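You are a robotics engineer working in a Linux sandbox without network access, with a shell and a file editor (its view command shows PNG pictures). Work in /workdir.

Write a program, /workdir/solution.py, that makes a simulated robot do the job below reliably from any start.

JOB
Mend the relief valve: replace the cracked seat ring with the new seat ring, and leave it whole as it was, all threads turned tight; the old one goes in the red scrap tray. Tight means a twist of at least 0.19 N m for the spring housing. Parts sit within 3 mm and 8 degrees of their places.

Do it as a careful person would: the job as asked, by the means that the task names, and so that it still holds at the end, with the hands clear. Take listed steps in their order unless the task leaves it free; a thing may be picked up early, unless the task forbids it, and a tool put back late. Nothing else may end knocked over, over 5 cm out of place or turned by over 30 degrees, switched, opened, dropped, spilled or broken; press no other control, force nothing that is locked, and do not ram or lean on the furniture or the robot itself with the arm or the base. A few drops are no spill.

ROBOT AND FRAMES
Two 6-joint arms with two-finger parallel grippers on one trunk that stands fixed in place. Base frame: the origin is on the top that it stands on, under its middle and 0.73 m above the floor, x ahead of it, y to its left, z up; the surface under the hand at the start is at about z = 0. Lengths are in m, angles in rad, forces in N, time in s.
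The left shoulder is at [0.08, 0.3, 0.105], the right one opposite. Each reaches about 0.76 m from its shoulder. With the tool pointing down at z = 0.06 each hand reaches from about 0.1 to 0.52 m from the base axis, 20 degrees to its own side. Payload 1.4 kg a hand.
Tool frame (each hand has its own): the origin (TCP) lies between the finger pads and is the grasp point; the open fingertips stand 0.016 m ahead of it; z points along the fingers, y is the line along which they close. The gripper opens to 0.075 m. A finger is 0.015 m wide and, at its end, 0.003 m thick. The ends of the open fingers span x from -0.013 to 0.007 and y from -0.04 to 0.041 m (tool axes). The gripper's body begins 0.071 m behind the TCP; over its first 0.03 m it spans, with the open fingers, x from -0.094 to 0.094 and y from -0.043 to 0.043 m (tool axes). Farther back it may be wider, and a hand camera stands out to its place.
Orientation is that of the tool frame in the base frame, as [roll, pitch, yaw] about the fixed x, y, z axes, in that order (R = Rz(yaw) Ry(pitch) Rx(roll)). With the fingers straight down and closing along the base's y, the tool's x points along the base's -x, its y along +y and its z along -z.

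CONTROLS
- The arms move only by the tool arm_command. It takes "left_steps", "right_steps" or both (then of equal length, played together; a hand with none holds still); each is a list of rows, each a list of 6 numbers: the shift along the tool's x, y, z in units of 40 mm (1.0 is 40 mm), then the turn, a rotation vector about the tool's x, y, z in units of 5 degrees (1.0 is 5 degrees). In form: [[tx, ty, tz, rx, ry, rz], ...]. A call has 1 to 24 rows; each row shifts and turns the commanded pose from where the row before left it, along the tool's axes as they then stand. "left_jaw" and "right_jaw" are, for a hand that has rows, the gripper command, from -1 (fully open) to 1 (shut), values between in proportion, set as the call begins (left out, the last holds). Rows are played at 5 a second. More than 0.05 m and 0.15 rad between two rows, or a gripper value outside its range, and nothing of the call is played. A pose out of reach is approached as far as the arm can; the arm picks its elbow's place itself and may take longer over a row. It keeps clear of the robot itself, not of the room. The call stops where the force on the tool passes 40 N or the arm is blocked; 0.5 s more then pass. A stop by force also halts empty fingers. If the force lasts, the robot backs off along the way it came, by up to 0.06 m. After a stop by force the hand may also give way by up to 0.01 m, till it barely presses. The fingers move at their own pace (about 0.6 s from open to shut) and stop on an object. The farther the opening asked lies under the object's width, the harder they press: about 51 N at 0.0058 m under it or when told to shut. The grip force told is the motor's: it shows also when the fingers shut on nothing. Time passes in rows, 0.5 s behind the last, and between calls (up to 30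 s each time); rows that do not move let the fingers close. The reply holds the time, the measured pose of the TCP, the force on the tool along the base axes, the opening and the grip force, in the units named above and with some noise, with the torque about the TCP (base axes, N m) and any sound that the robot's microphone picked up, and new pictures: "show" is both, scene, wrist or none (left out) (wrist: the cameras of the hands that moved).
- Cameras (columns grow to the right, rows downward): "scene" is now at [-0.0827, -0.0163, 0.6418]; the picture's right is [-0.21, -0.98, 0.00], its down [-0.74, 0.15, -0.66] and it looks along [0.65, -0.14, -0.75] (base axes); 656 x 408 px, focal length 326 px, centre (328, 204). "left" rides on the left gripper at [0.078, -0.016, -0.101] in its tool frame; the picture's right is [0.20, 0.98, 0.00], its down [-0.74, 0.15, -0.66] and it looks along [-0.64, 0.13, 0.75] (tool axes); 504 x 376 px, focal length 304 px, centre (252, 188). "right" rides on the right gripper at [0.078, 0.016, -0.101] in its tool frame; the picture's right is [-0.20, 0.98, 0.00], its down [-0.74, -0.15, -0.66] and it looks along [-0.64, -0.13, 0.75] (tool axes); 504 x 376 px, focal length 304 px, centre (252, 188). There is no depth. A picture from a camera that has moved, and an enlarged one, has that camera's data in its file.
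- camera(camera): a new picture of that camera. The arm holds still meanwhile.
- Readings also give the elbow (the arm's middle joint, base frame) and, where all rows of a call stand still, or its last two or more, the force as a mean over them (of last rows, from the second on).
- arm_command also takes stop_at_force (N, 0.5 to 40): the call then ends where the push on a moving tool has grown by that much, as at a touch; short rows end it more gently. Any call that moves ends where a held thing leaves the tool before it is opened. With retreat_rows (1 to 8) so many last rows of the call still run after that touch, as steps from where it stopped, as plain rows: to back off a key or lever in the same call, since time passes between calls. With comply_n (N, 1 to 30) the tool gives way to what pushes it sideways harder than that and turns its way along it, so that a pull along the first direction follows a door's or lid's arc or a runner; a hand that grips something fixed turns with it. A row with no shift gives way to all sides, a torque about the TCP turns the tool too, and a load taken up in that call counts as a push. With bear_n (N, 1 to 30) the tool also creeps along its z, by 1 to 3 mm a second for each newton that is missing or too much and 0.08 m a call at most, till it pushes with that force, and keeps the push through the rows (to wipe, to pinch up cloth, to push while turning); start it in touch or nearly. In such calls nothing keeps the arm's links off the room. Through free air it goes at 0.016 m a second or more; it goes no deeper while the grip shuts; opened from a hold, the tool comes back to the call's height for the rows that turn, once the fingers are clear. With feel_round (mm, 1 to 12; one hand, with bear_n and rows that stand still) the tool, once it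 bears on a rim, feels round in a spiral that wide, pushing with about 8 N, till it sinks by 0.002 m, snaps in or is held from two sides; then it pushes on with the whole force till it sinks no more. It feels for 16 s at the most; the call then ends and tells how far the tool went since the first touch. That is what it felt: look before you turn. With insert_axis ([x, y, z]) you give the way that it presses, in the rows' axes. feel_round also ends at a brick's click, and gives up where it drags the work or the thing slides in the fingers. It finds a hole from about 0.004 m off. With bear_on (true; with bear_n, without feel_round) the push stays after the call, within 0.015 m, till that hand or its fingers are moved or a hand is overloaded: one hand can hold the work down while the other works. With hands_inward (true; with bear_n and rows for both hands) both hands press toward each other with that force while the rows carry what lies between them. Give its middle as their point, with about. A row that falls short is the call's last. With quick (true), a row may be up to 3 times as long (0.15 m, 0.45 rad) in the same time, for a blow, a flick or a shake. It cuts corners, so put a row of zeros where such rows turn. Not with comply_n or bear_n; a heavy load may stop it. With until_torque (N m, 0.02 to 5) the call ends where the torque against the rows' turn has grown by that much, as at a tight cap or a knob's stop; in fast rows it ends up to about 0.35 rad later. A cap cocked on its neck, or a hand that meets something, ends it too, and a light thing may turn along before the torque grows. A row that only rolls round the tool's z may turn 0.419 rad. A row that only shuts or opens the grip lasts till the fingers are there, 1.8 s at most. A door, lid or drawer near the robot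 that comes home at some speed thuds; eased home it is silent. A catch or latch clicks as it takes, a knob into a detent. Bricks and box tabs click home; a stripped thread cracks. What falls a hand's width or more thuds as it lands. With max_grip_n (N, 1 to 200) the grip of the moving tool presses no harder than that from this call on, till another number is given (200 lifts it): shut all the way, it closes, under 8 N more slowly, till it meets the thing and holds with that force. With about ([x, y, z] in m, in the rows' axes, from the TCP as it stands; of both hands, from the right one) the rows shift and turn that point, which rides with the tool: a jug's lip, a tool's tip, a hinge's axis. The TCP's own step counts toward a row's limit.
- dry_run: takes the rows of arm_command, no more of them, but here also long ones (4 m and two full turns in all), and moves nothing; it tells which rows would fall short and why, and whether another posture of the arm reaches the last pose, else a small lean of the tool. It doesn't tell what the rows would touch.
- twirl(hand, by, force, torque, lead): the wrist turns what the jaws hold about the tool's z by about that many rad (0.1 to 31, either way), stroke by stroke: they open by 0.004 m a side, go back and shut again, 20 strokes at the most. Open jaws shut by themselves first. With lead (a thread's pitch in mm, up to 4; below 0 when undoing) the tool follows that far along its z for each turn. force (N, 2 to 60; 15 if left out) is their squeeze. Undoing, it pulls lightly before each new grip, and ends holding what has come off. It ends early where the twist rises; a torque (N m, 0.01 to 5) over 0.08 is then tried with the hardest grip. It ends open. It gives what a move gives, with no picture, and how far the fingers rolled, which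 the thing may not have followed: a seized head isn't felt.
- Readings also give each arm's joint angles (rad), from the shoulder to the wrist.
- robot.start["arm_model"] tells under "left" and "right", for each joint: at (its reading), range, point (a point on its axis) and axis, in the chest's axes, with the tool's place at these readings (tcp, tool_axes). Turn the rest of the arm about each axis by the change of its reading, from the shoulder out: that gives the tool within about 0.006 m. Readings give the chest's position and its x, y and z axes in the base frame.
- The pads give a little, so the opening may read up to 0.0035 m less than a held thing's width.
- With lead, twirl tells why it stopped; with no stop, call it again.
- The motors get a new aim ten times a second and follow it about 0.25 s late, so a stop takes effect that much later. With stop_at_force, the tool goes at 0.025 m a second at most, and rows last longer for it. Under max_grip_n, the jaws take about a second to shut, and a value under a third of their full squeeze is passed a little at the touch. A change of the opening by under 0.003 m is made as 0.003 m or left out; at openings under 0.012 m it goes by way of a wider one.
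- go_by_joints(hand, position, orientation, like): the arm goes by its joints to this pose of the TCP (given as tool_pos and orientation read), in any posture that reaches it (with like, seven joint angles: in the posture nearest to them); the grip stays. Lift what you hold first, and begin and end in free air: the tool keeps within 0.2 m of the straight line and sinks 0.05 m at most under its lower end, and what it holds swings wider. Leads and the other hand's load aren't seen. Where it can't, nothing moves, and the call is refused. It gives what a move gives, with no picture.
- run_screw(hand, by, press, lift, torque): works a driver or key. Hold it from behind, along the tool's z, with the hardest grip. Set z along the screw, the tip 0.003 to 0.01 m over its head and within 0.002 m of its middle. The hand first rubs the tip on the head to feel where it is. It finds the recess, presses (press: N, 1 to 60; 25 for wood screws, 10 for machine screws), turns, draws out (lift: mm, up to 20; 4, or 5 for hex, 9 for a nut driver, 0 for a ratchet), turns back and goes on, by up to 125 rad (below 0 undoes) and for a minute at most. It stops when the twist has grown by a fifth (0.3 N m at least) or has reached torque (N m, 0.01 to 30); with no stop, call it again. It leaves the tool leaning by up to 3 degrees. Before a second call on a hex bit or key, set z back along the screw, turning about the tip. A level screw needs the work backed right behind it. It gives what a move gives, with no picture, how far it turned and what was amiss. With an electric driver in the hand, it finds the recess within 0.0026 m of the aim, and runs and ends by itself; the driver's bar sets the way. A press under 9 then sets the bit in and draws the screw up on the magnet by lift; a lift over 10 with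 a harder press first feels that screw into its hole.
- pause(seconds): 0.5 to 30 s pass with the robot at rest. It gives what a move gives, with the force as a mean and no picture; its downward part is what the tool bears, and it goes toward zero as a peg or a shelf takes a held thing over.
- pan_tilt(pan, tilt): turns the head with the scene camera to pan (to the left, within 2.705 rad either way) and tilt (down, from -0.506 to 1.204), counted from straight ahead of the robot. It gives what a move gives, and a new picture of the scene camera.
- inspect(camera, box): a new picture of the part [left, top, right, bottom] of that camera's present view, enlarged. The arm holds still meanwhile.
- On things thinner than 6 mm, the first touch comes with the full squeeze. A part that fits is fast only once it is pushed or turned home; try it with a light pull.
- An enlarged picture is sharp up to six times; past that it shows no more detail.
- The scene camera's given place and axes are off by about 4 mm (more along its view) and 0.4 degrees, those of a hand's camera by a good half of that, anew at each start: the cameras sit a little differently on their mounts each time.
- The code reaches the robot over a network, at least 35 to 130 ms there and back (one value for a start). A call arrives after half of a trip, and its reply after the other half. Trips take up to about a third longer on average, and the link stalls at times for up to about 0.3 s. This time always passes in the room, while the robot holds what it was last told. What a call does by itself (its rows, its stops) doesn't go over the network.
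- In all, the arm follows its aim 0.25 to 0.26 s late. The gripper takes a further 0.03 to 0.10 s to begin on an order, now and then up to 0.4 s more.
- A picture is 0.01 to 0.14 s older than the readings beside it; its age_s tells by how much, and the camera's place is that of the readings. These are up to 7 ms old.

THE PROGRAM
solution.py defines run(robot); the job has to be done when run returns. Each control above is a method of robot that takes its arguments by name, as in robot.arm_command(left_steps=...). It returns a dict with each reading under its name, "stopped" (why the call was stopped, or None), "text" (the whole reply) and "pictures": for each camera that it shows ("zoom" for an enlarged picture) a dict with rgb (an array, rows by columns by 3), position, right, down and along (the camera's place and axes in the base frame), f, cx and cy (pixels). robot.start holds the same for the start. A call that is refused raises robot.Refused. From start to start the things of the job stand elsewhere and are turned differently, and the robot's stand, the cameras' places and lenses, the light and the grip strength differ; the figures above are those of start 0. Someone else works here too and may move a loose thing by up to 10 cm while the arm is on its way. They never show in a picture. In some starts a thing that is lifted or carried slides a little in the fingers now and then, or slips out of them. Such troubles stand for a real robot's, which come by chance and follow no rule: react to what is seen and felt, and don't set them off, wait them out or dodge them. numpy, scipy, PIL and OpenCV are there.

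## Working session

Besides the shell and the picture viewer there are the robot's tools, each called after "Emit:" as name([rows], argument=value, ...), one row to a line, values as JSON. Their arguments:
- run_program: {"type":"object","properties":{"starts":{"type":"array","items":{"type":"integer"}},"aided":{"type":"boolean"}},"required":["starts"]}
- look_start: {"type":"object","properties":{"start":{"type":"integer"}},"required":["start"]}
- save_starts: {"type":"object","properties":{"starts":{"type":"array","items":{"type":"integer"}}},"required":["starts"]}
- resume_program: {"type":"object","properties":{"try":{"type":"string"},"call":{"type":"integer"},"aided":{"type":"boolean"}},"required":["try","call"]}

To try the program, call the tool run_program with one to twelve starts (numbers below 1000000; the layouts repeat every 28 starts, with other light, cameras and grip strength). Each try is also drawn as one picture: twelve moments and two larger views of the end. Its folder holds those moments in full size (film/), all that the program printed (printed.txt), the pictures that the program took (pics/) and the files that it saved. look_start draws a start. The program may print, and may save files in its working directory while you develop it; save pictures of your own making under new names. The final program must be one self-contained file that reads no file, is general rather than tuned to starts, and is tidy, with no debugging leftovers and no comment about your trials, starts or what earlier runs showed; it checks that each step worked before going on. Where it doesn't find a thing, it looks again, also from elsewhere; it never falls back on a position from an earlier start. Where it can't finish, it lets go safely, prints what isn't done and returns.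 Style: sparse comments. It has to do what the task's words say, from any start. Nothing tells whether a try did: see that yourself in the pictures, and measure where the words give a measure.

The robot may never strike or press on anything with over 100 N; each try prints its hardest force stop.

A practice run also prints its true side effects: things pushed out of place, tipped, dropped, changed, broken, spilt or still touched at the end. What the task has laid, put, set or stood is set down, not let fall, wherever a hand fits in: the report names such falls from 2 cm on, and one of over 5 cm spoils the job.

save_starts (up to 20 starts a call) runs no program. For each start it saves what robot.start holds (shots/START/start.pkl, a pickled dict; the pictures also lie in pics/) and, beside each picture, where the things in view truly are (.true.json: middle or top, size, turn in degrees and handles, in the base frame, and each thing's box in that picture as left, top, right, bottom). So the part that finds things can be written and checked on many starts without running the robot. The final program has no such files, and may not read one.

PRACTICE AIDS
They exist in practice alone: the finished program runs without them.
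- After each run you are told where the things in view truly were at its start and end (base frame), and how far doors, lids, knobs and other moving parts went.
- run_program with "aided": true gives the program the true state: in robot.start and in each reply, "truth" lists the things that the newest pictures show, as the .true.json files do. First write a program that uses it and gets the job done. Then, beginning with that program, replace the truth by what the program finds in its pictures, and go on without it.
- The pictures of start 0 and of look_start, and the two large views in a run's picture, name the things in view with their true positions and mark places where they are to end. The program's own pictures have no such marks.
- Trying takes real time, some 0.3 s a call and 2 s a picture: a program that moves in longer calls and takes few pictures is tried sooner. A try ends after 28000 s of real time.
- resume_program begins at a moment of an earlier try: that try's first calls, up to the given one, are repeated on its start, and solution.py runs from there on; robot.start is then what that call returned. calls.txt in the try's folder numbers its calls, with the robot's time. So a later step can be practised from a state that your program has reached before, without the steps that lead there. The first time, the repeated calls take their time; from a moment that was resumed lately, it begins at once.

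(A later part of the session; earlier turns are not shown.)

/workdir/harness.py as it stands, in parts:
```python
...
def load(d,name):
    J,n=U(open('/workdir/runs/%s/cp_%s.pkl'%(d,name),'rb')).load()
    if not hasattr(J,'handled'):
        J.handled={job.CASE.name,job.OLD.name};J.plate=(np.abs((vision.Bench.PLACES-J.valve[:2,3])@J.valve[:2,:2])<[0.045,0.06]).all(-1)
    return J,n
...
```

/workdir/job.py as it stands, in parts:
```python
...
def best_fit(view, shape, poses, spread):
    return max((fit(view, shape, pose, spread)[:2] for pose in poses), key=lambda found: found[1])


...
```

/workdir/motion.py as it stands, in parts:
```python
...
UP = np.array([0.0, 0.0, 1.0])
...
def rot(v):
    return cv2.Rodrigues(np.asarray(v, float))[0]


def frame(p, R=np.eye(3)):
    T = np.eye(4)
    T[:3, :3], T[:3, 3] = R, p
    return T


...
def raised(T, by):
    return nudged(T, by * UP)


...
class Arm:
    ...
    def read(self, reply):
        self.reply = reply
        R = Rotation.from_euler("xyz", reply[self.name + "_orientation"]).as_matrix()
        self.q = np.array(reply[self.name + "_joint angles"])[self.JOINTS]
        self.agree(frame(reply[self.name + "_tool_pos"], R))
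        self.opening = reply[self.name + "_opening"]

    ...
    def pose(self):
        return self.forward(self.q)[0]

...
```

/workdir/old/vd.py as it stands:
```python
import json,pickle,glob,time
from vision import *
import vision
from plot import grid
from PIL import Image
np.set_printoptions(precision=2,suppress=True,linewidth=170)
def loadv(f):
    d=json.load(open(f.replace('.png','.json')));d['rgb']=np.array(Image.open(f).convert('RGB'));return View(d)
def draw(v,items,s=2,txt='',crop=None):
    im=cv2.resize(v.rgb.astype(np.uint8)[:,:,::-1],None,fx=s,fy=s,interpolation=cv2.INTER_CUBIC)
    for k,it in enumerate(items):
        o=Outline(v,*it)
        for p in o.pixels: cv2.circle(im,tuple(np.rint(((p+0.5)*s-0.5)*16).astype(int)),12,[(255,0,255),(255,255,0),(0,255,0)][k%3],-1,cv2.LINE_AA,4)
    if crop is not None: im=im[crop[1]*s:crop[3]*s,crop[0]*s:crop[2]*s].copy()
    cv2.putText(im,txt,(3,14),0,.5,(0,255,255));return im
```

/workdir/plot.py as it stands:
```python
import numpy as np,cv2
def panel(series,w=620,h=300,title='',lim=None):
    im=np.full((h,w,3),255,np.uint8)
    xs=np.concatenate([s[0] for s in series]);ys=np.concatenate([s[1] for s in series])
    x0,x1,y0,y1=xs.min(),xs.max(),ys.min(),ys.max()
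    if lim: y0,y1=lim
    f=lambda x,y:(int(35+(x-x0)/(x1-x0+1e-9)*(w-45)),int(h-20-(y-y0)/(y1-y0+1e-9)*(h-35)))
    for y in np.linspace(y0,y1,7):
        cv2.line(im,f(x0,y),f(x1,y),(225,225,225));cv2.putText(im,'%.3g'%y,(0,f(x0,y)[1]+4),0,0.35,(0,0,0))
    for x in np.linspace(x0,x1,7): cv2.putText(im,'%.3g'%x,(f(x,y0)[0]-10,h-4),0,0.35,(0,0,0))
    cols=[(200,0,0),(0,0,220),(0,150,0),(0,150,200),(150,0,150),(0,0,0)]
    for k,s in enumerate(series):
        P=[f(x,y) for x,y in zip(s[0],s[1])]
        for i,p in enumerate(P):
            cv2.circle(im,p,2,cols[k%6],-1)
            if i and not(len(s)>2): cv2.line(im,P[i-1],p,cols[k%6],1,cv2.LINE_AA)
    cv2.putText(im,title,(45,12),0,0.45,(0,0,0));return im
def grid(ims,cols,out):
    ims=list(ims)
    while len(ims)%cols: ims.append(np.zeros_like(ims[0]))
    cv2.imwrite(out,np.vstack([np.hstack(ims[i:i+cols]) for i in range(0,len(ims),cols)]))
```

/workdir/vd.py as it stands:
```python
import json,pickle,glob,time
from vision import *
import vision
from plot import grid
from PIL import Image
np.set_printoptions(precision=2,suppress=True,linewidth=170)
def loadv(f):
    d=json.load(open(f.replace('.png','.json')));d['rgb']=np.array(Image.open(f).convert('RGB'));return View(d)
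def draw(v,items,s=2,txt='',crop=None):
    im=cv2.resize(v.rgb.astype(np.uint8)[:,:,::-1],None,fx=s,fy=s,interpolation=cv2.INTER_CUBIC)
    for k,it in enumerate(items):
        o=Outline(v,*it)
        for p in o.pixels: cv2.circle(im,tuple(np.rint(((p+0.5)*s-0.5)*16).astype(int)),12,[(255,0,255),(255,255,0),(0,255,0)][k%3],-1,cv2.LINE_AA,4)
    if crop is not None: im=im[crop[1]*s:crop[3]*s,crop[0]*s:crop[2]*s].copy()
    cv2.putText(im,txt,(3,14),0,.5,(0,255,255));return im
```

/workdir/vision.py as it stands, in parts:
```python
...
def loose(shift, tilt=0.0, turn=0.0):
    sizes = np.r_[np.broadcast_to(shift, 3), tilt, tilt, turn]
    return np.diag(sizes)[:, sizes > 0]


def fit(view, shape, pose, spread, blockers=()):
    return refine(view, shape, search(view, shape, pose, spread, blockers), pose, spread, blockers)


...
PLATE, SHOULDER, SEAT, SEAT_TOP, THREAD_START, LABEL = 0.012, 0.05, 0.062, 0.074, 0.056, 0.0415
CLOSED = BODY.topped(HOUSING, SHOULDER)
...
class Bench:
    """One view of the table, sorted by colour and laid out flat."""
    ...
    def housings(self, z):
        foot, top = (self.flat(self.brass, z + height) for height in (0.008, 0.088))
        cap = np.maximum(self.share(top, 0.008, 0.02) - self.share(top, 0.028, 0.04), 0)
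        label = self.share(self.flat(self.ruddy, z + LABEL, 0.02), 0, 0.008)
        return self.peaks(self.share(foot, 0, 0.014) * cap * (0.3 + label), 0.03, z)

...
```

```bash
cd /workdir && cat motion.py; cat harness.py
```

```text
from collections import namedtuple
from contextlib import suppress
from itertools import islice, product

import cv2
import numpy as np
from numpy.linalg import inv, norm
from scipy.ndimage import distance_transform_edt, gaussian_filter
from scipy.spatial import ConvexHull
from scipy.spatial.transform import Rotation

UP = np.array([0.0, 0.0, 1.0])


class Trouble(Exception):
    pass


def rot(v):
    return cv2.Rodrigues(np.asarray(v, float))[0]


def frame(p, R=np.eye(3)):
    T = np.eye(4)
    T[:3, :3], T[:3, 3] = R, p
    return T


def apply(T, points):
    return np.asarray(points) @ T[:3, :3].T + T[:3, 3]


def twist(A, B):
    return np.r_[B[:3, 3] - A[:3, 3], Rotation.from_matrix(B[:3, :3] @ A[:3, :3].T).as_rotvec()]


def nudged(T, step):
    step = np.r_[step, np.zeros(6 - len(step))]
    return frame(T[:3, 3] + step[:3], rot(step[3:]) @ T[:3, :3])


def raised(T, by):
    return nudged(T, by * UP)


def turned(T, angle, about):
    about = np.r_[about[:2], 0]
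    return frame(about, rot(angle * UP)) @ frame(-about) @ T


def tool(point, heading, lean, at=(0, 0, 0)):
    """Tool pose that leans toward the heading and has its own point `at` on the given point."""
    return frame(point, rot([0, 0, heading]) @ rot([0, -lean, 0]) @ np.diag([-1.0, 1.0, -1.0])) @ frame(-np.array(at))


class Arm:
    """Kinematics with a model of the readings' errors, and moves that allow for sag and friction."""
    JOINTS = [0, 1, 3, 4, 5, 6]
    STIFFNESS = np.array([80.0, 80.0, 80.0, 10.0, 10.0, 10.0])
    ROW_UNITS, RESOLUTION = np.repeat([0.04, np.radians(5)], 3), np.repeat([1e-4, np.radians(0.01)], 3)
    DRAG, REACH_DRAG = np.array([4.3, 2.0, 9.5, 9.0, 7.3, 5.7]) * 1e-3, np.eye(6)[1] * 0.027

    def __init__(self, robot, name):
        self.robot, self.name = robot, name
        model, chest = robot.start["arm_model"][name], np.array(robot.start["chest position"])
        self.zero, self.limits, self.points, self.axes = (
            np.array(model[k])[self.JOINTS] for k in ("at", "range", "point", "axis"))
        self.points = self.points + chest
        self.axes /= norm(self.axes, axis=1)[:, None]
        self.home = frame(model["tcp"] + chest, Rotation.from_matrix(np.transpose(model["tool_axes"])).as_matrix())
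        self.base = self.points[0, :2]
        self.offsets, self.shift, self.load = np.zeros(6), np.zeros(3), 0.0
        self.read(robot.start)
        self.aim, self.adrift = self.chain(self.q)[0], False

    def read(self, reply):
        self.reply = reply
        R = Rotation.from_euler("xyz", reply[self.name + "_orientation"]).as_matrix()
        self.q = np.array(reply[self.name + "_joint angles"])[self.JOINTS]
        self.agree(frame(reply[self.name + "_tool_pos"], R))
        self.opening = reply[self.name + "_opening"]

    def agree(self, told):
        """Sharpens the joint angles with a reading of the tool's pose."""
        T, J = self.chain(self.q)
        weighted = J.T * np.repeat([100.0, 6.0], 3)
        self.q = self.q + np.linalg.solve(weighted @ J + np.eye(6), weighted @ twist(T, told))

    def chain(self, q):
        R, t, axes, points = np.eye(3), np.zeros(3), [], []
        for axis, point, angle in zip(self.axes, self.points, q - self.zero):
            axes.append(R @ axis)
            points.append(R @ point + t)
            R = R @ rot(axis * angle)
            t = points[-1] - R @ point
        T = frame(t, R) @ self.home
        return T, np.vstack([np.cross(axes, T[:3, 3] - points).T, np.transpose(axes)])

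    def forward(self, q):
        T, J = self.chain(q + self.offsets)
        return frame(self.shift) @ T, J

    @property
    def pose(self):
        return self.forward(self.q)[0]

    def solve(self, T, q=None):
        """Joint angles for a pose, and their distance from the nearest joint limit."""
        if q is None:
            q = self.zero + np.eye(6)[0] * self.axes[0, 2] * self.bearing(T[:3, 3])
        for _ in range(25):
            now, J = self.forward(q)
            miss = twist(now, T)
            if np.abs(miss).max() < 1e-5:
                return q, min((q - self.limits[:, 0]).min(), (self.limits[:, 1] - q).min())
            step = np.linalg.solve(J.T @ J + 1e-6 * np.eye(6), J.T @ miss)
            q = q + step * min(1.0, 0.5 / np.abs(step).max())
        return q, -1.0

    def bearing(self, p):
        return np.arctan2(p[1] - self.base[1], p[0] - self.base[0])

    def reachable(self, T):
        """The pose, leant outward as far as the arm needs to get there."""
        bearing = self.bearing(T[:3, 3])
        for lean in np.arange(8) * 0.08:
            leant = nudged(T, [0, 0, 0, lean * np.sin(bearing), -lean * np.cos(bearing), 0])
            if self.solve(leant)[1] > 0.04:
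                break
        return leant

    def play(self, rows, jaw=None, **options):
        if jaw is not None:
            options[self.name + "_jaw"] = float(np.clip(1 - jaw / 0.0375, -1, 1))
        for first in range(0, len(rows), 24):
            self.read(self.robot.arm_command(**{self.name + "_steps": rows[first:first + 24]}, **options))
            if self.reply["stopped"]:
                self.aim, self.adrift = self.chain(self.q)[0], True
                return False
        return True

    def set_aim(self):
        """Gives the motors a known aim again; a stop leaves it where the arm happened to be."""
        aim, self.adrift = self.chain(self.q + self.lead(self.q, 0))[0], False
        angles = Rotation.from_matrix(aim[:3, :3]).as_euler("xyz")
        with suppress(self.robot.Refused):
            self.read(self.robot.go_by_joints(hand=self.name, position=aim[:3, 3].tolist(), orientation=angles.tolist(),
                                              like=list(self.reply[self.name + "_joint angles"])))
            self.aim = aim

    def send(self, aims, **options):
        """Sets the motors' aim to one posture after another, in whole steps of the robot's resolution."""
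        rows = []
        for T in (self.chain(aim)[0] for aim in aims):
            step = twist(self.aim, T)
            for left in range(int(max(norm(step[:3]) / 0.048, norm(step[3:]) / 0.148)) + 1, 0, -1):
                step = (twist(self.aim, T).reshape(2, 3) @ self.aim[:3, :3]).ravel() / left
                step = np.rint(step / self.RESOLUTION) * self.RESOLUTION
                self.aim = self.aim @ frame(step[:3], rot(step[3:]))
                rows.append((step / self.ROW_UNITS).round(6).tolist())
        return self.play(rows, **options)

    def lead(self, q, way):
        """How far the motors' aim has to lie past a posture to move each joint its way, or (0) to rest."""
        lever = self.chain(q)[1][2]
        return self.load * lever / self.STIFFNESS + way * (self.DRAG + np.abs(lever[1]) * self.REACH_DRAG)

    def follow(self, path, **options):
        q, way, aims = self.q, np.zeros(6), []
        for posture in path:
            moving = np.abs(posture - q) > 7e-4
            way, q = np.where(moving, np.sign(posture - q), way), np.where(moving, posture, q)
            aims.append(q + self.lead(q, way))
        return self.send(aims, **options)

    def rest(self):
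        self.follow([self.q])

    def route(self, goals, step, turn):
        """Postures through the goals; the way curves round the arm's base."""
        path, T = [self.q], self.pose
        for goal in goals:
            swing = self.bearing(goal[:3, 3]) - self.bearing(T[:3, 3])
            way, whole = twist(T, turned(goal, -swing, self.base)), twist(T, goal)
            n = int(max(norm(whole[:3]) / step, norm(whole[3:]) / turn)) + 1
            for s in np.arange(1, n + 1) / n:
                q, margin = self.solve(turned(nudged(T, way * s), swing * s, self.base), path[-1])
                if margin < -0.15:
                    raise Trouble(f"the {self.name} arm cannot reach where it has to go")
                path.append(np.clip(q, self.limits[:, 0] + 0.015, self.limits[:, 1] - 0.015))
            T = goal
        return path[1:]

    def move(self, *goals, step=0.025, turn=0.1, **options):
        return self.follow(self.route(goals, step, turn), **options)

    def settle(self, goal, within=0.001):
        for _ in range(4):
            miss = twist(self.pose, goal)
            if norm(miss[:3]) < within and norm(miss[3:]) < 10 * within:
                break
            self.move(goal)

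    def point_slopes(self, at):
        T, J = self.forward(self.q)
        return J[:3] + np.cross(J[3:].T, T[:3, :3] @ at).T

    def inch(self, at, target, within=0.0004):
        """Brings a point of the tool to a target with shoulder and wrist alone; friction holds the other joints."""
        joints, push, rest = [1, 3, 4], np.zeros(6), self.q
        for _ in range(14):
            slopes, turn = self.point_slopes(at)[:, joints], np.zeros(6)
            miss = target - apply(self.pose, at)
            need = np.linalg.solve(slopes, miss)
            turn[joints] = need * (np.abs(need) * norm(slopes, axis=0) > within * np.array([3, 1, 1]))
            if norm(miss[:2]) < within and abs(miss[2]) < 3 * within or not turn.any():
                break
            before, way = self.q, np.sign(turn)
            rest = np.where(np.isin(range(6), joints), before, rest)
            if not self.send([rest + 0.8 * turn + self.lead(before, way) + push]):
                break
            push[joints] += 0.4 * (0.8 * turn - (self.q - before))[joints]

    def sink(self, at, depth):
        """Lowers a point of the tool with the shoulder alone."""
        step = -np.eye(6)[1] * depth / self.point_slopes(at)[2, 1]
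        rows = int(abs(depth) / 0.004) + 1
        self.follow([self.q + step * (i + 1) / rows for i in range(rows)])

    def stir(self, at, depth):
        """Leads a point of the tool round a spiral with the wrist, while the shoulder presses it down."""
        slopes, shares = self.point_slopes(at), np.linspace(0, 1, 24)
        spiral = 0.003 * np.minimum(0.3 + shares, 1) * np.array([np.cos(6 * np.pi * shares), np.sin(6 * np.pi * shares)])
        path = np.tile(self.q - np.eye(6)[1] * min(depth, 0.009) / slopes[2, 1], (len(shares), 1))
        path[:, 3:5] += np.linalg.solve(slopes[:2, 3:5], spiral).T
        self.follow(path)

    def jaws(self, opening, force=200):
        self.play([[0.0] * 6] * (6 if opening == 0 else 2), jaw=opening, max_grip_n=force)
import sys,pickle,os,time,json,traceback,builtins
import numpy as np,cv2
import motion,vision,job
from vd import draw
np.set_printoptions(precision=2,suppress=True,linewidth=170)
class Proxy:
    def __init__(s,robot,start=None):
        s._r=robot;s.n=0;s.start=start or robot.start;s.Refused=robot.Refused;s.t=0;s.truth={}
    def __getattr__(s,k):
        f=getattr(s._r,k)
        def g(**kw):
            r=f(**kw);s.n+=1;s.t=r.get('time',s.t);s.last=r
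            for t in r.get('truth',[]) or []: s.truth[t['name']]=t
            if r.get('stopped'): log('  STOP',k,r['stopped'])
            for l in r['text'].split('\n'):
                if 'sound' in l.lower() or 'heard' in l.lower(): log('  SOUND',l[:200])
            return r
        return g
R=None;LOG=None;MOT=[]
def log(*a):
    LOG.write('[%d %.0f] '%(R.n,R.t)+' '.join(str(x) for x in a)+'\n');LOG.flush()
def instrument():
    fit0=vision.fit;cnt=[0]
    def fit(view,shape,pose,spread,blockers=()):
        out=fit0(view,shape,pose,spread,blockers)
        who=sys._getframe(1).f_code.co_name
        if who=='<genexpr>':
            who=sys._getframe(3).f_code.co_name
            if out[1]<0.6: return out
        if who=='sight': who=sys._getframe(2).f_code.co_name+'.s'
        d=motion.twist(pose,out[0])*1e3;cnt[0]+=1
        log('  fit%03d'%cnt[0],who,'sup %.2f'%out[1],d.round(1))
        try: cv2.imwrite('ov/%03d.jpg'%cnt[0],draw(view,[(shape,out[0],blockers)],2,'%d %s %.2f'%(cnt[0],who,out[1])))
        except Exception as e: log('draw',e)
        pickle.dump(([(view.pose,view.f,view.centre)],pose,spread,out[0],R.n),open('ov/%03d.pkl'%cnt[0],'wb'))
        return out
    vision.fit=job.fit=fit
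    play0=motion.Arm.play
    def play(s,rows,jaw=None,**o):
        q0=s.q.copy()
        ok=play0(s,rows,jaw,**o)
        r=s.reply;h=s.name;f=sys._getframe(1);kind=f.f_code.co_name
        if kind=='send': f=sys._getframe(2);kind=f.f_code.co_name
        qa=s.q.copy()
        for _ in range(4):
            T,Jm=s.chain(qa);qa=qa+np.linalg.solve(Jm,motion.twist(T,s.aim))
        MOT.append(dict(h=h,n=R.n,q0=q0,aims=[qa],q=s.q.copy(),free=(None if kind=='jaws' else kind=='follow'),op=s.opening,grip=r[h+'_grip_force'],F=r[h+'_ft_force'],M=r[h+'_moment'],pose=s.pose,want=f.f_locals.get('q',s.q) if kind=='follow' else s.q))
        return ok
    motion.Arm.play=play
    job.print=log;vision.print=log
def droppers(plan):
    """plan: list of [step, part name, rise]; lets the part fall once when the hand has risen that far"""
    play0=motion.Arm.play;low={}
    def play(s,rows,jaw=None,**o):
        d=next((d for d in plan if s.part and d[0]==STEP[0] and d[1]==s.part.name),None)
        if not s.part: low.pop(s.name,None)
        if d is None or jaw is not None: return play0(s,rows,jaw,**o)
        z0=low.setdefault(s.name,s.pose[2,3]);T=s.pose
        for i,r in enumerate(rows):
            T=T@motion.frame(np.array(r[:3])*0.04,motion.rot(np.radians(5)*np.array(r[3:])))
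            if (d[2](np.linalg.norm(T[:2,3]-JJ[0].valve[:2,3]),T[2,3]-z0) if callable(d[2]) else T[2,3]-z0>d[2]):
                if not play0(s,rows[:i+1],None,**o): return False
                plan.remove(d);log('DROP',d[:2],'at',s.carried[:3,3]*1e3)
                play0(s,[[0.]*6]*(3 if len(d)<4 else 1),s.opening+0.005);play0(s,[[0.]*6]*3,0)
                s.reply['stopped']='the held thing left the tool';s.aim=s.chain(s.q)[0];s.adrift=True
                return False
        return play0(s,rows,jaw,**o)
    motion.Arm.play=play
STEP=[''];JJ=[]
def snap(J,name): J.turn_head(*J.gaze);cv2.imwrite(name+'.jpg',J.scene(vision.around(J.valve,0.16,0,0.08)).rgb[:,:,::-1].astype(np.uint8))
def seed(robot): return np.random.default_rng(int(np.asarray(robot.start['pictures']['scene']['rgb'],np.int64).sum()))
class OldPart(tuple):
    def __new__(c,*a): return tuple.__new__(c,a)
    name=property(lambda s:s[0])
class U(pickle.Unpickler):
    def find_class(s,m,n): return OldPart if n=='Part' else super().find_class(m,n)
def load(d,name):
    J,n=U(open('/workdir/runs/%s/cp_%s.pkl'%(d,name),'rb')).load()
    if not hasattr(J,'handled'):
        J.handled={job.CASE.name,job.OLD.name};J.plate=(np.abs((vision.Bench.PLACES-J.valve[:2,3])@J.valve[:2,:2])<[0.045,0.06]).all(-1)
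    return J,n
def save(J,name):
    for o in (J,*J.hands): o.robot=None
    pickle.dump((J,R.n),open('cp_%s.pkl'%name,'wb'))
    for o in (J,*J.hands): o.robot=R
def main(robot,resume=None,until=None,extra=None,resync=False,drops=None,tolerate=()):
    global R,LOG
    os.makedirs('ov',exist_ok=True);LOG=open('log.txt','w');R=Proxy(robot);instrument()
    if drops: droppers(drops)
    steps=[f.__name__ for f,_ in job.STEPS]
    if resume:
        d,name=resume;J,R.n=load(d,name)
        P={p.name:p for p in (job.CASE,job.POPPET,job.OLD,job.NEW)};J.fitted=[P[p.name] for p in J.fitted]
        for h in J.hands: h.part=h.part and P[h.part.name];h.adrift=getattr(h,'adrift',False)
        for o in (J,*J.hands): o.robot=R
        steps=steps[steps.index(name)+1:] if name in steps else []
        if resync:
            for h in J.hands: h.read(robot.start);h.aim=h.chain(h.q)[0] if h.name in resync else h.aim
    else: J=job.Repair(R)
    JJ.append(J)
    try:
        for st in steps:
            if until=='': break
            log('==',st);STEP[0]=st
            try: getattr(J,st)()
            except motion.Trouble as err:
                if st not in tolerate: raise
                log('TOLERATED',err);print(st,err);snap(J,st)
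                if J.main.part: J.release(J.main,0)
                J.stand_by(J.main)
            save(J,st)
            if st==until: break
        if extra: extra(J,R,log)
    except Exception as err:
        log(traceback.format_exc());print(traceback.format_exc().strip().split('\n')[-1])
        if isinstance(err,(motion.Trouble,robot.Refused)) and STEP[0]!='prepare':
            save(J,'failed');log('== give_up');J.give_up()
            snap(J,'end')
    for h in J.hands: log(h.name,'offsets',h.offsets*1e3,'shift',h.shift*1e3)
    log('end');pickle.dump(MOT,open('mot.pkl','wb'))
```

```bash
cd /workdir && python ov.py 059_start314:1-4; cat ov.py; ls runs/059_start314/ov
```

```text
import sys,glob,cv2,numpy as np
from plot import grid
def cell(f,w=500,h=380):
    im=cv2.imread(f);s=min(w/im.shape[1],h/im.shape[0]);im=cv2.resize(im,None,fx=s,fy=s,interpolation=cv2.INTER_AREA)
    o=np.zeros((h,w,3),np.uint8);o[:im.shape[0],:im.shape[1]]=im[:h,:w];cv2.putText(o,f.split('/')[1]+' '+f.split('/')[-1],(3,h-6),0,.45,(0,255,255));return o
fs=[]
for a in sys.argv[1:]:
    if ':' in a:
        d,ns=a.split(':');d=glob.glob('runs/'+d+'*')[0] if not glob.glob('runs/'+d) else 'runs/'+d
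        for n in ns.split(','):
            lo,*hi=map(int,n.split('-'));fs+=[f for k in range(lo,(hi or [lo])[0]+1) for f in glob.glob('%s/ov/%03d.jpg'%(d,k))]
    else: fs.append(a)
c=2 if len(fs)<=4 else 3 if len(fs)<=9 else 4
grid([cell(f,*{2:(900,680),3:(640,480),4:(480,365)}[c]) for f in fs],c,'tmp/m.png')
001.jpg
001.pkl
002.jpg
002.pkl
003.jpg
003.pkl
004.jpg
004.pkl
005.jpg
005.pkl
006.jpg
006.pkl
007.jpg
007.pkl
008.jpg
008.pkl
```

View /workdir/tmp/m.png

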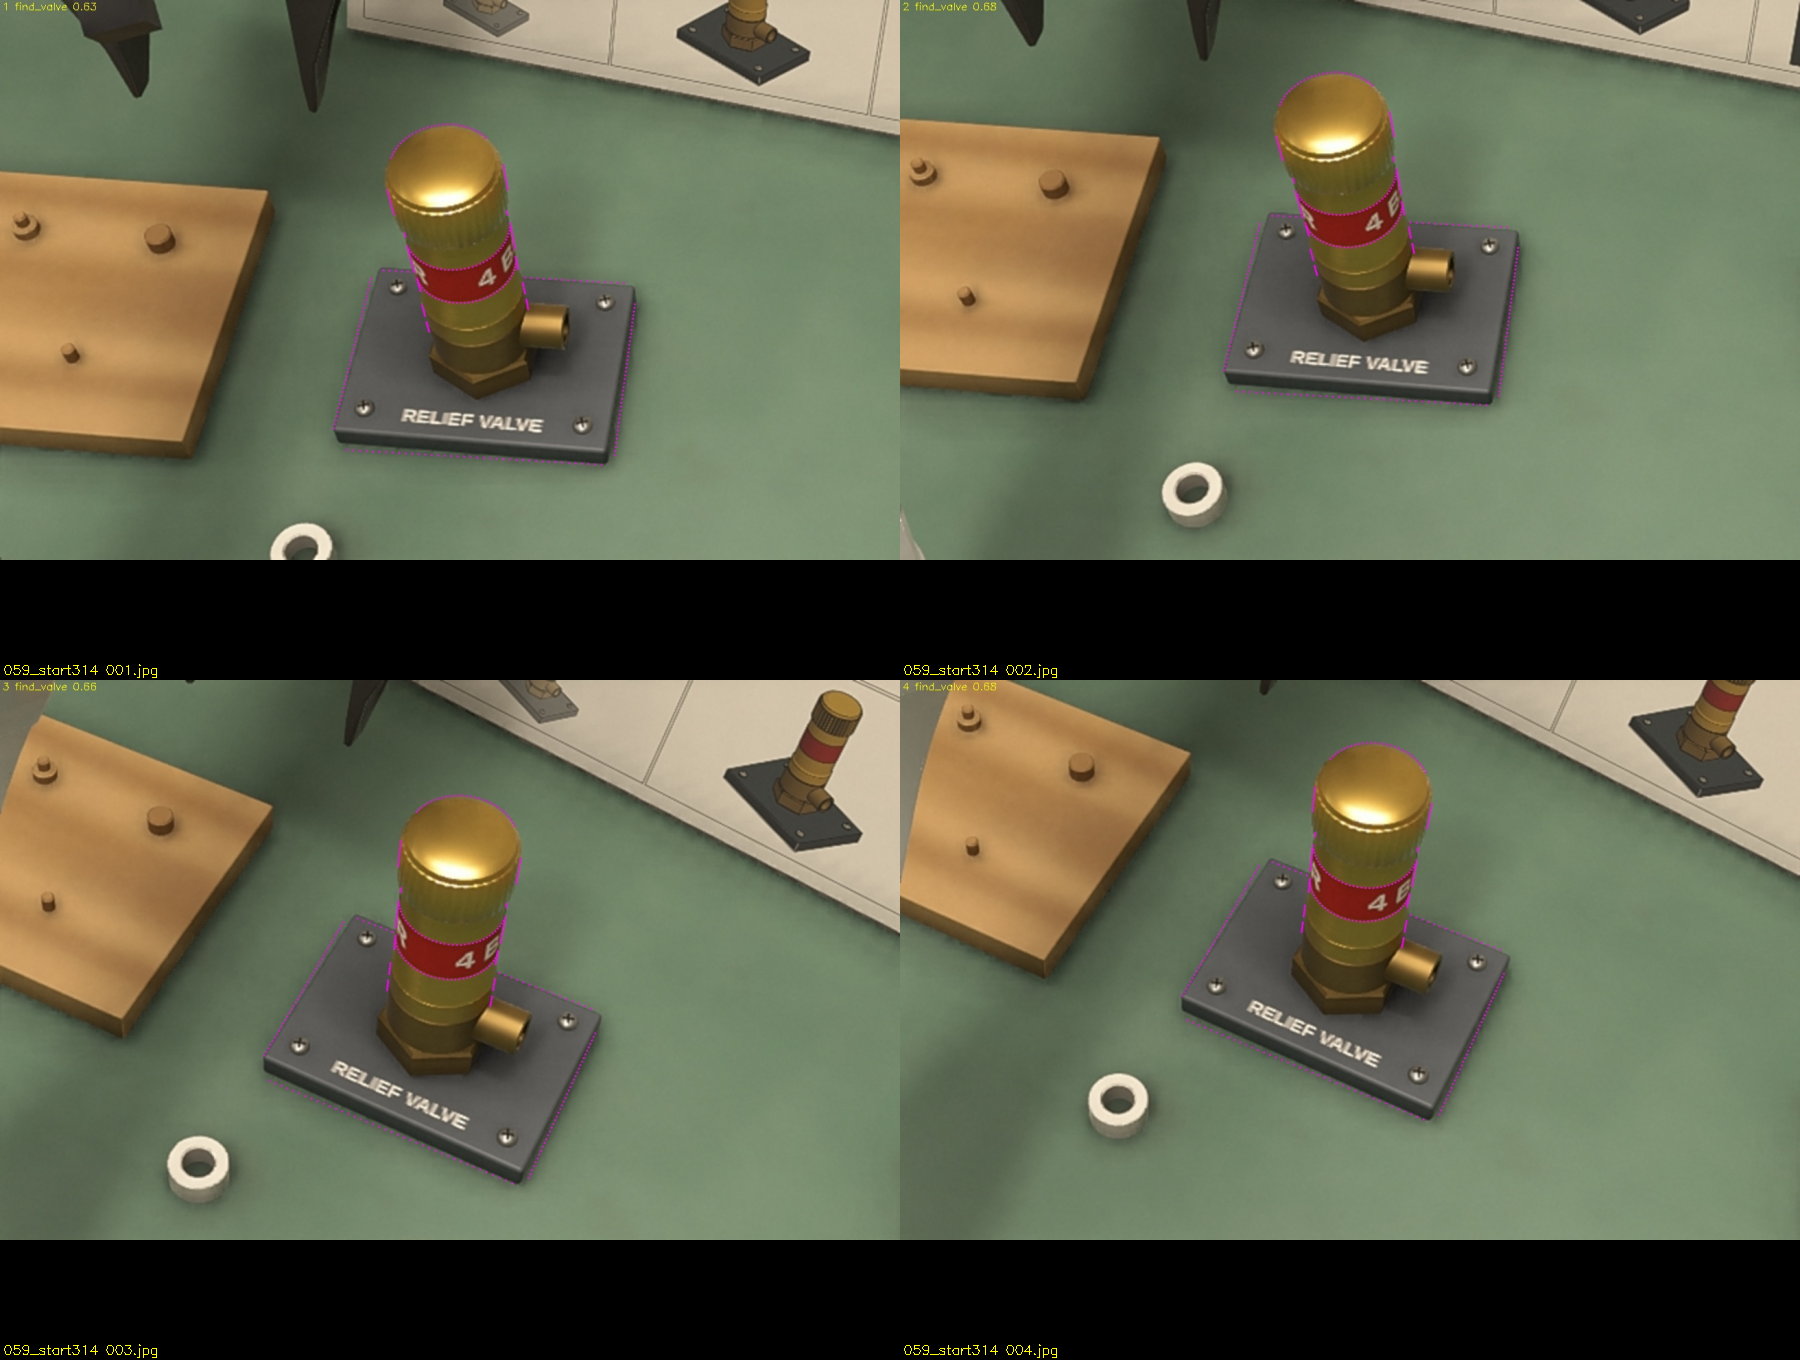

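View /workdir/runs/059_start314/pics/001_scene.png

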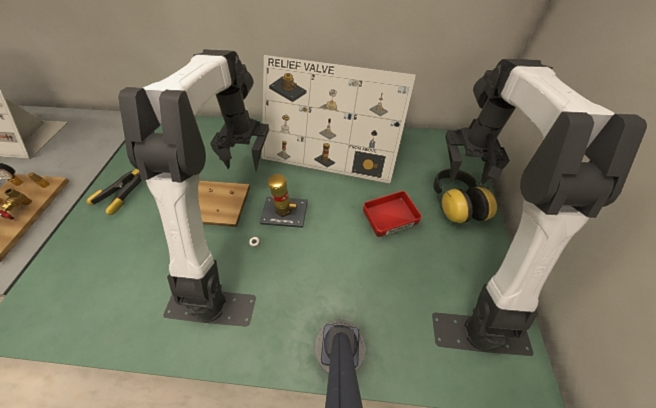

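```bash
cd /workdir && cat vd.py | head -40; cat ends.py | head -40; cat runs/059_start314/printed.txt | head -30; ls shots | head -50
```

```text
import json,pickle,glob,time
from vision import *
import vision
from plot import grid
from PIL import Image
np.set_printoptions(precision=2,suppress=True,linewidth=170)
def loadv(f):
    d=json.load(open(f.replace('.png','.json')));d['rgb']=np.array(Image.open(f).convert('RGB'));return View(d)
def draw(v,items,s=2,txt='',crop=None):
    im=cv2.resize(v.rgb.astype(np.uint8)[:,:,::-1],None,fx=s,fy=s,interpolation=cv2.INTER_CUBIC)
    for k,it in enumerate(items):
        o=Outline(v,*it)
        for p in o.pixels: cv2.circle(im,tuple(np.rint(((p+0.5)*s-0.5)*16).astype(int)),12,[(255,0,255),(255,255,0),(0,255,0)][k%3],-1,cv2.LINE_AA,4)
    if crop is not None: im=im[crop[1]*s:crop[3]*s,crop[0]*s:crop[2]*s].copy()
    cv2.putText(im,txt,(3,14),0,.5,(0,255,255));return im
import sys,glob,re
for d in sorted(glob.glob('runs/%s*'%sys.argv[1])):
    s=open(d+'/log.txt',errors='ignore').read()
    L=[re.sub(r'\s+',' ',l)[:80] for l in s.split('\n') if re.search(r'DROP|slipped|TOLER|Trouble:|Error|does not|beside|SOUND|righting|False|down 0\.0|lift risen (-|[0-3]\.)|merit (-|0)|final foot',l) and not l.startswith(' ')]
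    print('##',d[9:],'; '.join(L))
motion.Trouble: the valve is not in sight
0
1
10
11
12
13
2
3
4
5
6
7
8
9
```

```bash
cd /workdir && cat > t_sc.py <<'E'
from vd import *
from job import *
import os
out=[]
for d in sorted(glob.glob('runs/0[345]*_start*')):
    if not os.path.exists(d+'/pics/002_zoom.png') or not os.path.exists(d+'/ov/001.pkl'): continue
    L=open(d+'/log.txt').read()
    if '== prepare' not in L: continue
    v=loadv(d+'/pics/002_zoom.png')
    _,p0,sp,p1,n=pickle.load(open(d+'/ov/001.pkl','rb'))
    if n!=1: continue
    a,s1,_=fit(v,CLOSED,p1,loose([0.006,0.006,0],0,0.1))
    b,s2,_=fit(v,CLOSED,p1,np.column_stack([np.r_[v.pose[:3,0]*0.003,0,0,0],np.r_[v.pose[:3,1]*0.003,0,0,0],np.r_[(p1[:3,3]+0.04*UP-v.eye)*0.02,0,0,0],[0,0,0,0,0,0.05]]))
    T=np.array([0.33,0.18 if a[1,3]>0.08 else -0.02,0])
    al=v.pose[:3,2]
    c=b[:3,3]-al*b[2,3]/al[2]
    print(d[5:],'%.2f %.2f'%(s1,s2),(a[:3,3]-T)*1e3,(b[:3,3]-T)*1e3,(c-T)*1e3,'along %.1f'%(b[2,3]/al[2]*1e3))
    out.append(np.r_[a[:2,3]-T[:2],c[:2]-T[:2],b[2,3]/al[2]]*1e3)
print(np.std(out,0),np.mean(out,0))
E
python t_sc.py | tail -70
```

```text
nan nan
numpy/_core/_methods.py:222: RuntimeWarning: Degrees of freedom <= 0 for slice
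  ret = _var(a, axis=axis, dtype=dtype, out=out, ddof=ddof,
numpy/_core/_methods.py:180: RuntimeWarning: invalid value encountered in divide
  arrmean = um.true_divide(arrmean, div, out=arrmean,
numpy/_core/_methods.py:214: RuntimeWarning: invalid value encountered in scalar divide
  ret = ret.dtype.type(ret / rcount)
numpy/_core/fromnumeric.py:3860: RuntimeWarning: Mean of empty slice.
  return _methods._mean(a, axis=axis, dtype=dtype,
numpy/_core/_methods.py:144: RuntimeWarning: invalid value encountered in scalar divide
  ret = ret.dtype.type(ret / rcount)
```

```bash
cd /workdir && sed -i 's/if n!=1: continue/if n!=2: continue/' t_sc.py && python t_sc.py | tail -70
```

```text
047_start36 0.96 0.96 [-6.09  5.86  0.  ] [-5.45  5.83 -0.91] [-6.1   5.77  0.  ] along 1.1
047_start38 0.76 0.88 [-7.4  -2.67  0.  ] [-4.07 -3.1  -4.69] [-7.41 -3.44  0.  ] along 5.8
047_start39 0.92 0.96 [ 7.02 -0.1   0.  ] [3.64 0.11 4.62] [6.92 0.45 0.  ] along -5.7
047_start40 0.95 0.95 [-0.57 -1.12  0.  ] [-1.46 -1.06  1.26] [-0.57 -0.97  0.  ] along -1.6
047_start41 0.86 0.93 [ 2.52 -2.22  0.  ] [ 0.25 -2.08  3.18] [ 2.51 -1.85  0.  ] along -3.9
047_start56 0.96 0.96 [-3.6  -2.83  0.  ] [-5.09 -2.72  2.11] [-3.59 -2.57  0.  ] along -2.6
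047_start58 0.95 0.96 [4.79 3.96 0.  ] [2.95 4.07 2.57] [4.77 4.25 0.  ] along -3.2
048_start140 0.84 0.85 [ 1.53 -1.02  0.  ] [-0.84 -0.87  3.2 ] [ 1.45 -0.64  0.  ] along -3.9
048_start141 0.94 0.94 [-6.61  0.62  0.  ] [-8.27 -0.12  2.36] [-6.59  0.05  0.  ] along -2.9
048_start142 0.88 0.96 [ 3.74 -6.71  0.  ] [ 1.76 -6.59  2.78] [ 3.75 -6.39  0.  ] along -3.4
048_start143 0.72 0.94 [-1.04 -7.57  0.  ] [ 5.03 -5.08 -7.99] [-0.67 -5.64  0.  ] along 9.8
048_start144 0.96 0.96 [ 1.4  -0.97  0.  ] [ 0.68 -0.92  1.  ] [ 1.39 -0.85  0.  ] along -1.2
048_start145 0.96 0.97 [-6.75  3.39  0.  ] [-3.68  3.21 -4.37] [-6.79  2.9   0.  ] along 5.4
048_start146 0.92 0.93 [9.1  3.92 0.  ] [7.69 3.32 1.95] [9.08 3.46 0.  ] along -2.4
048_start147 0.93 0.92 [-6.11  3.92  0.  ] [-6.38  3.79  0.39] [-6.1   3.82  0.  ] along -0.5
048_start148 0.89 0.94 [-6.63 -5.57  0.  ] [-5.25 -5.71 -1.97] [-6.66 -5.85  0.  ] along 2.4
048_start149 0.83 0.84 [-0.91  7.73  0.  ] [-0.64  7.72 -0.37] [-0.91  7.7   0.  ] along 0.5
048_start150 0.75 0.94 [-7.4 -1.8  0. ] [-3.36 -2.2  -5.74] [-7.45 -2.61  0.  ] along 7.1
048_start151 0.92 0.96 [-1.29  1.55  0.  ] [ 1.44  1.38 -3.8 ] [-1.28  1.11  0.  ] along 4.7
049_start168 0.93 0.93 [1.28 1.55 0.  ] [0.37 1.6  1.27] [1.28 1.69 0.  ] along -1.6
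049_start169 0.94 0.94 [-3.43  1.28  0.  ] [-5.04  0.57  2.29] [-3.41  0.73  0.  ] along -2.8
049_start170 0.85 0.97 [-1.07 -4.6   0.  ] [-5.39 -4.27  6.25] [-0.93 -3.84  0.  ] along -7.7
049_start171 0.89 0.89 [4.69 9.71 0.  ] [3.81 9.32 1.2 ] [4.66 9.4  0.  ] along -1.5
049_start174 0.84 0.92 [3.02 2.23 0.  ] [-1.35  0.33  6.12] [3.   0.76 0.  ] along -7.5
049_start177 0.89 0.90 [ 9.3  -3.59  0.  ] [ 7.72 -3.46  2.17] [ 9.27 -3.31  0.  ] along -2.7
051_start196 0.92 0.95 [-6.43 -2.04  0.  ] [-4.16 -2.22 -3.17] [-6.41 -2.45  0.  ] along 3.9
051_start197 0.95 0.94 [-3.68  1.52  0.  ] [-4.29  1.25  0.86] [-3.68  1.31  0.  ] along -1.1
051_start198 0.93 0.95 [-2.11  2.    0.  ] [ 0.27  1.87 -3.31] [-2.09  1.64  0.  ] along 4.1
051_start199 0.83 0.93 [-3.55 -5.32  0.  ] [ 0.43 -3.64 -5.43] [-3.44 -4.03  0.  ] along 6.7
051_start202 0.92 0.95 [ 2.91 -0.27  0.  ] [ 0.39 -1.36  3.5 ] [ 2.88 -1.11  0.  ] along -4.3
051_start203 0.69 0.93 [-0.27 -1.58  0.  ] [ 6.73  1.51 -9.4 ] [0.02 0.85 0.  ] along 11.6
051_start208 0.81 0.86 [-5.9  -4.89  0.  ] [-3.09 -5.2  -4.  ] [-5.93 -5.48  0.  ] along 4.9
051_start209 0.95 0.96 [-6.74 -0.99  0.  ] [-7.91 -0.91  1.68] [-6.71 -0.79  0.  ] along -2.1
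055_start224 0.96 0.96 [ 3.14 -5.79  0.  ] [ 3.37 -5.81 -0.32] [ 3.14 -5.83  0.  ] along 0.4
055_start225 0.84 0.91 [ -4.16 -10.45   0.  ] [-1.62 -9.39 -3.52] [-4.13 -9.64  0.  ] along 4.3
055_start226 0.88 0.95 [10.93 -1.43  0.  ] [ 6.92 -1.19  5.45] [10.79 -0.81  0.  ] along -6.7
055_start227 0.93 0.93 [-2.98  1.68  0.  ] [-3.16  1.6   0.25] [-2.98  1.61  0.  ] along -0.3
055_start228 0.96 0.96 [-2.62 -1.11  0.  ] [-2.09 -1.14 -0.76] [-2.63 -1.2   0.  ] along 0.9
055_start229 0.96 0.96 [-4.51 -3.21  0.  ] [-5.24 -3.16  1.05] [-4.5  -3.09  0.  ] along -1.3
055_start230 0.92 0.90 [7.16 2.17 0.  ] [5.24 1.33 2.58] [7.07 1.52 0.  ] along -3.2
055_start231 0.88 0.90 [2.93 2.1  0.  ] [1.09 1.26 2.51] [2.88 1.44 0.  ] along -3.1
055_start232 0.95 0.96 [-3.07 -5.98  0.  ] [-5.53 -5.77  3.49] [-3.05 -5.52  0.  ] along -4.3
055_start233 0.65 0.94 [2.64 1.84 0.  ] [-2.42  1.97  7.06] [2.62 2.48 0.  ] along -8.7
055_start234 0.95 0.97 [ 0.06 -0.45  0.  ] [ 2.81 -0.64 -3.83] [ 0.07 -0.92  0.  ] along 4.7
055_start235 0.94 0.96 [ 8.98 -0.4   0.  ] [ 6.35 -0.24  3.62] [ 8.94  0.02 -0.  ] along -4.5
057_start252 0.96 0.96 [ 3.15 -3.86  0.  ] [ 2.97 -3.84  0.26] [ 3.15 -3.82  0.  ] along -0.3
057_start253 0.95 0.94 [ 3.59 -4.77  0.  ] [ 4.36 -4.45 -1.08] [ 3.59 -4.52  0.  ] along 1.3
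057_start255 0.91 0.94 [7.03 8.68 0.  ] [4.51 7.56 3.47] [ 6.99  7.8  -0.  ] along -4.3
057_start258 0.79 0.94 [ 3.36 -3.76  0.  ] [ 7.67 -1.93 -5.82] [ 3.52 -2.35  0.  ] along 7.2
057_start259 0.89 0.90 [-3.53 -3.37  0.  ] [-6.43 -4.65  4.11] [-3.49 -4.35  0.  ] along -5.1
057_start264 0.85 0.94 [ 5.81 -1.53  0.  ] [ 2.04 -1.26  5.24] [ 5.79 -0.89  0.  ] along -6.5
057_start265 0.83 0.96 [1.41 4.8  0.  ] [-2.45  4.95  5.42] [1.4  5.34 0.  ] along -6.7
057_start280 0.94 0.95 [-3.82  2.32  0.  ] [-1.1   2.15 -3.81] [-3.81  1.88  0.  ] along 4.7
057_start281 0.78 0.93 [-7.42 -1.27  0.  ] [-2.8   0.67 -6.19] [-7.21  0.23  0.  ] along 7.6
057_start283 0.82 0.94 [4.2  1.65 0.  ] [-0.09 -0.23  5.97] [4.19 0.19 0.  ] along -7.4
057_start286 0.85 0.91 [3.87 9.69 0.  ] [1.7  8.73 3.03] [3.85 8.94 0.  ] along -3.7
057_start287 0.91 0.92 [ 0.41 -0.63  0.  ] [ 1.33 -0.23 -1.28] [ 0.41 -0.32 -0.  ] along 1.6
059_start235 0.95 0.96 [ 9.04 -0.3   0.  ] [ 6.39 -0.14  3.64] [8.98 0.12 0.  ] along -4.5
059_start255 0.89 0.92 [7.1  8.64 0.  ] [4.42 7.42 3.67] [7.04 7.68 0.  ] along -4.5
059_start265 0.84 0.96 [1.41 4.8  0.  ] [-2.46  4.95  5.43] [1.41 5.34 0.  ] along -6.7
059_start283 0.81 0.94 [4.09 1.7  0.  ] [-0.18 -0.18  5.95] [4.06 0.25 0.  ] along -7.3
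059_start286 0.86 0.90 [3.95 9.69 0.  ] [1.58 8.62 3.31] [3.94 8.86 0.  ] along -4.1
059_start308 0.92 0.91 [11.46  1.5   0.  ] [12.42  1.44 -1.31] [11.49  1.35  0.  ] along 1.6
059_start309 0.93 0.93 [-5.22 -7.25  0.  ] [-5.06 -7.18 -0.23] [-5.22 -7.2   0.  ] along 0.3
059_start310 0.94 0.96 [-0.82 -1.81  0.  ] [ 2.08 -2.02 -4.07] [-0.81 -2.31  0.  ] along 5.0
059_start311 0.87 0.90 [ 4.39 -2.83  0.  ] [ 6.1  -2.09 -2.31] [ 4.46 -2.25  0.  ] along 2.8
059_start314 0.64 0.94 [-7.97 -9.72  0.  ] [ -0.52  -6.73 -10.03] [-7.67 -7.45  0.  ] along 12.3
059_start315 0.89 0.92 [0.63 1.6  0.  ] [ 2.56  2.47 -2.67] [0.66 2.28 0.  ] along 3.3
059_start316 0.97 0.97 [-3.95 -1.78  0.  ] [-2.94 -1.85 -1.43] [-3.96 -1.95  0.  ] along 1.8
[5.17 4.31 5.14 3.99 4.75] [ 0.87  0.02  0.88  0.06 -0.47]
```

```bash
cd /workdir && cp job.py old/job_v5.py && cp vision.py old/vision_v5.py && cp motion.py old/motion_v5.py && cat > t_sc2.py <<'E'
from vd import *
from job import *
import os
from multiprocessing import Pool
def one(d):
    if not os.path.exists(d+'/pics/002_zoom.png') or not os.path.exists(d+'/ov/001.pkl'): return
    L=open(d+'/log.txt').read()
    if '== prepare' not in L: return
    v=loadv(d+'/pics/002_zoom.png');w=loadv(d+'/pics/001_scene.png')
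    spot=raised(next(Bench(w).housings(SHOULDER)),-SHOULDER)
    guesses = [spot @ frame([0, 0, 0], rot(yaw * UP)) for yaw in np.arange(4) * np.pi / 4]
    r=[]
    for sp in (loose(0.006,0,0.25),loose([0.008,0.008,0.008],0,0.25)):
        p,s=best_fit(v,CLOSED,guesses,sp)
        r+=[s,p[2,3]/v.pose[2,2]*1e3]
    _,p0,sp,p1,n=pickle.load(open(d+'/ov/001.pkl','rb'))
    b,s2,_=fit(v,CLOSED,p1,np.column_stack([np.r_[v.pose[:3,0]*0.003,0,0,0],np.r_[v.pose[:3,1]*0.003,0,0,0],np.r_[(p1[:3,3]+0.04*UP-v.eye)*0.02,0,0,0],[0,0,0,0,0,0.05]]))
    return d,np.array(r+[s2,b[2,3]/v.pose[2,2]*1e3,np.degrees(np.arctan2(p[1,0],p[0,0]))])
R=[r for r in Pool(8).map(one,sorted(glob.glob('runs/0[345]*_start*'))) if r]
A=np.array([r[1] for r in R]);print(len(A),A.min(0),A.mean(0),np.abs(A[:,1]-A[:,5]).max(),np.abs(A[:,3]-A[:,5]).max())
for d,a in R:
    if min(a[0],a[2])<0.86 or abs(a[1]-a[5])>1.5 or abs(a[3]-a[5])>1.5: print(d,a)
E
nproc; OMP_NUM_THREADS=1 python t_sc2.py
```

```text
2
118 [ 0.83 -8.39  0.84 -8.55  0.84 -8.69 -0.6 ] [ 0.94 -0.48  0.94 -0.48  0.94 -0.47 -0.  ] 0.576578185254812 0.28666806276057955
runs/036_start1 [ 0.85 -0.16  0.85 -0.14  0.85 -0.14 -0.36]
runs/040_start1 [ 0.84 -0.16  0.84 -0.14  0.84 -0.13 -0.41]
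runs/041_start1 [ 0.85 -0.33  0.84 -0.31  0.85 -0.3  -0.46]
runs/048_start140 [ 0.86 -3.77  0.86 -3.85  0.85 -3.94 -0.02]
runs/048_start149 [ 0.83  0.4   0.84  0.43  0.84  0.46 -0.36]
runs/051_start208 [0.86 4.65 0.87 4.78 0.86 4.91 0.81]
```

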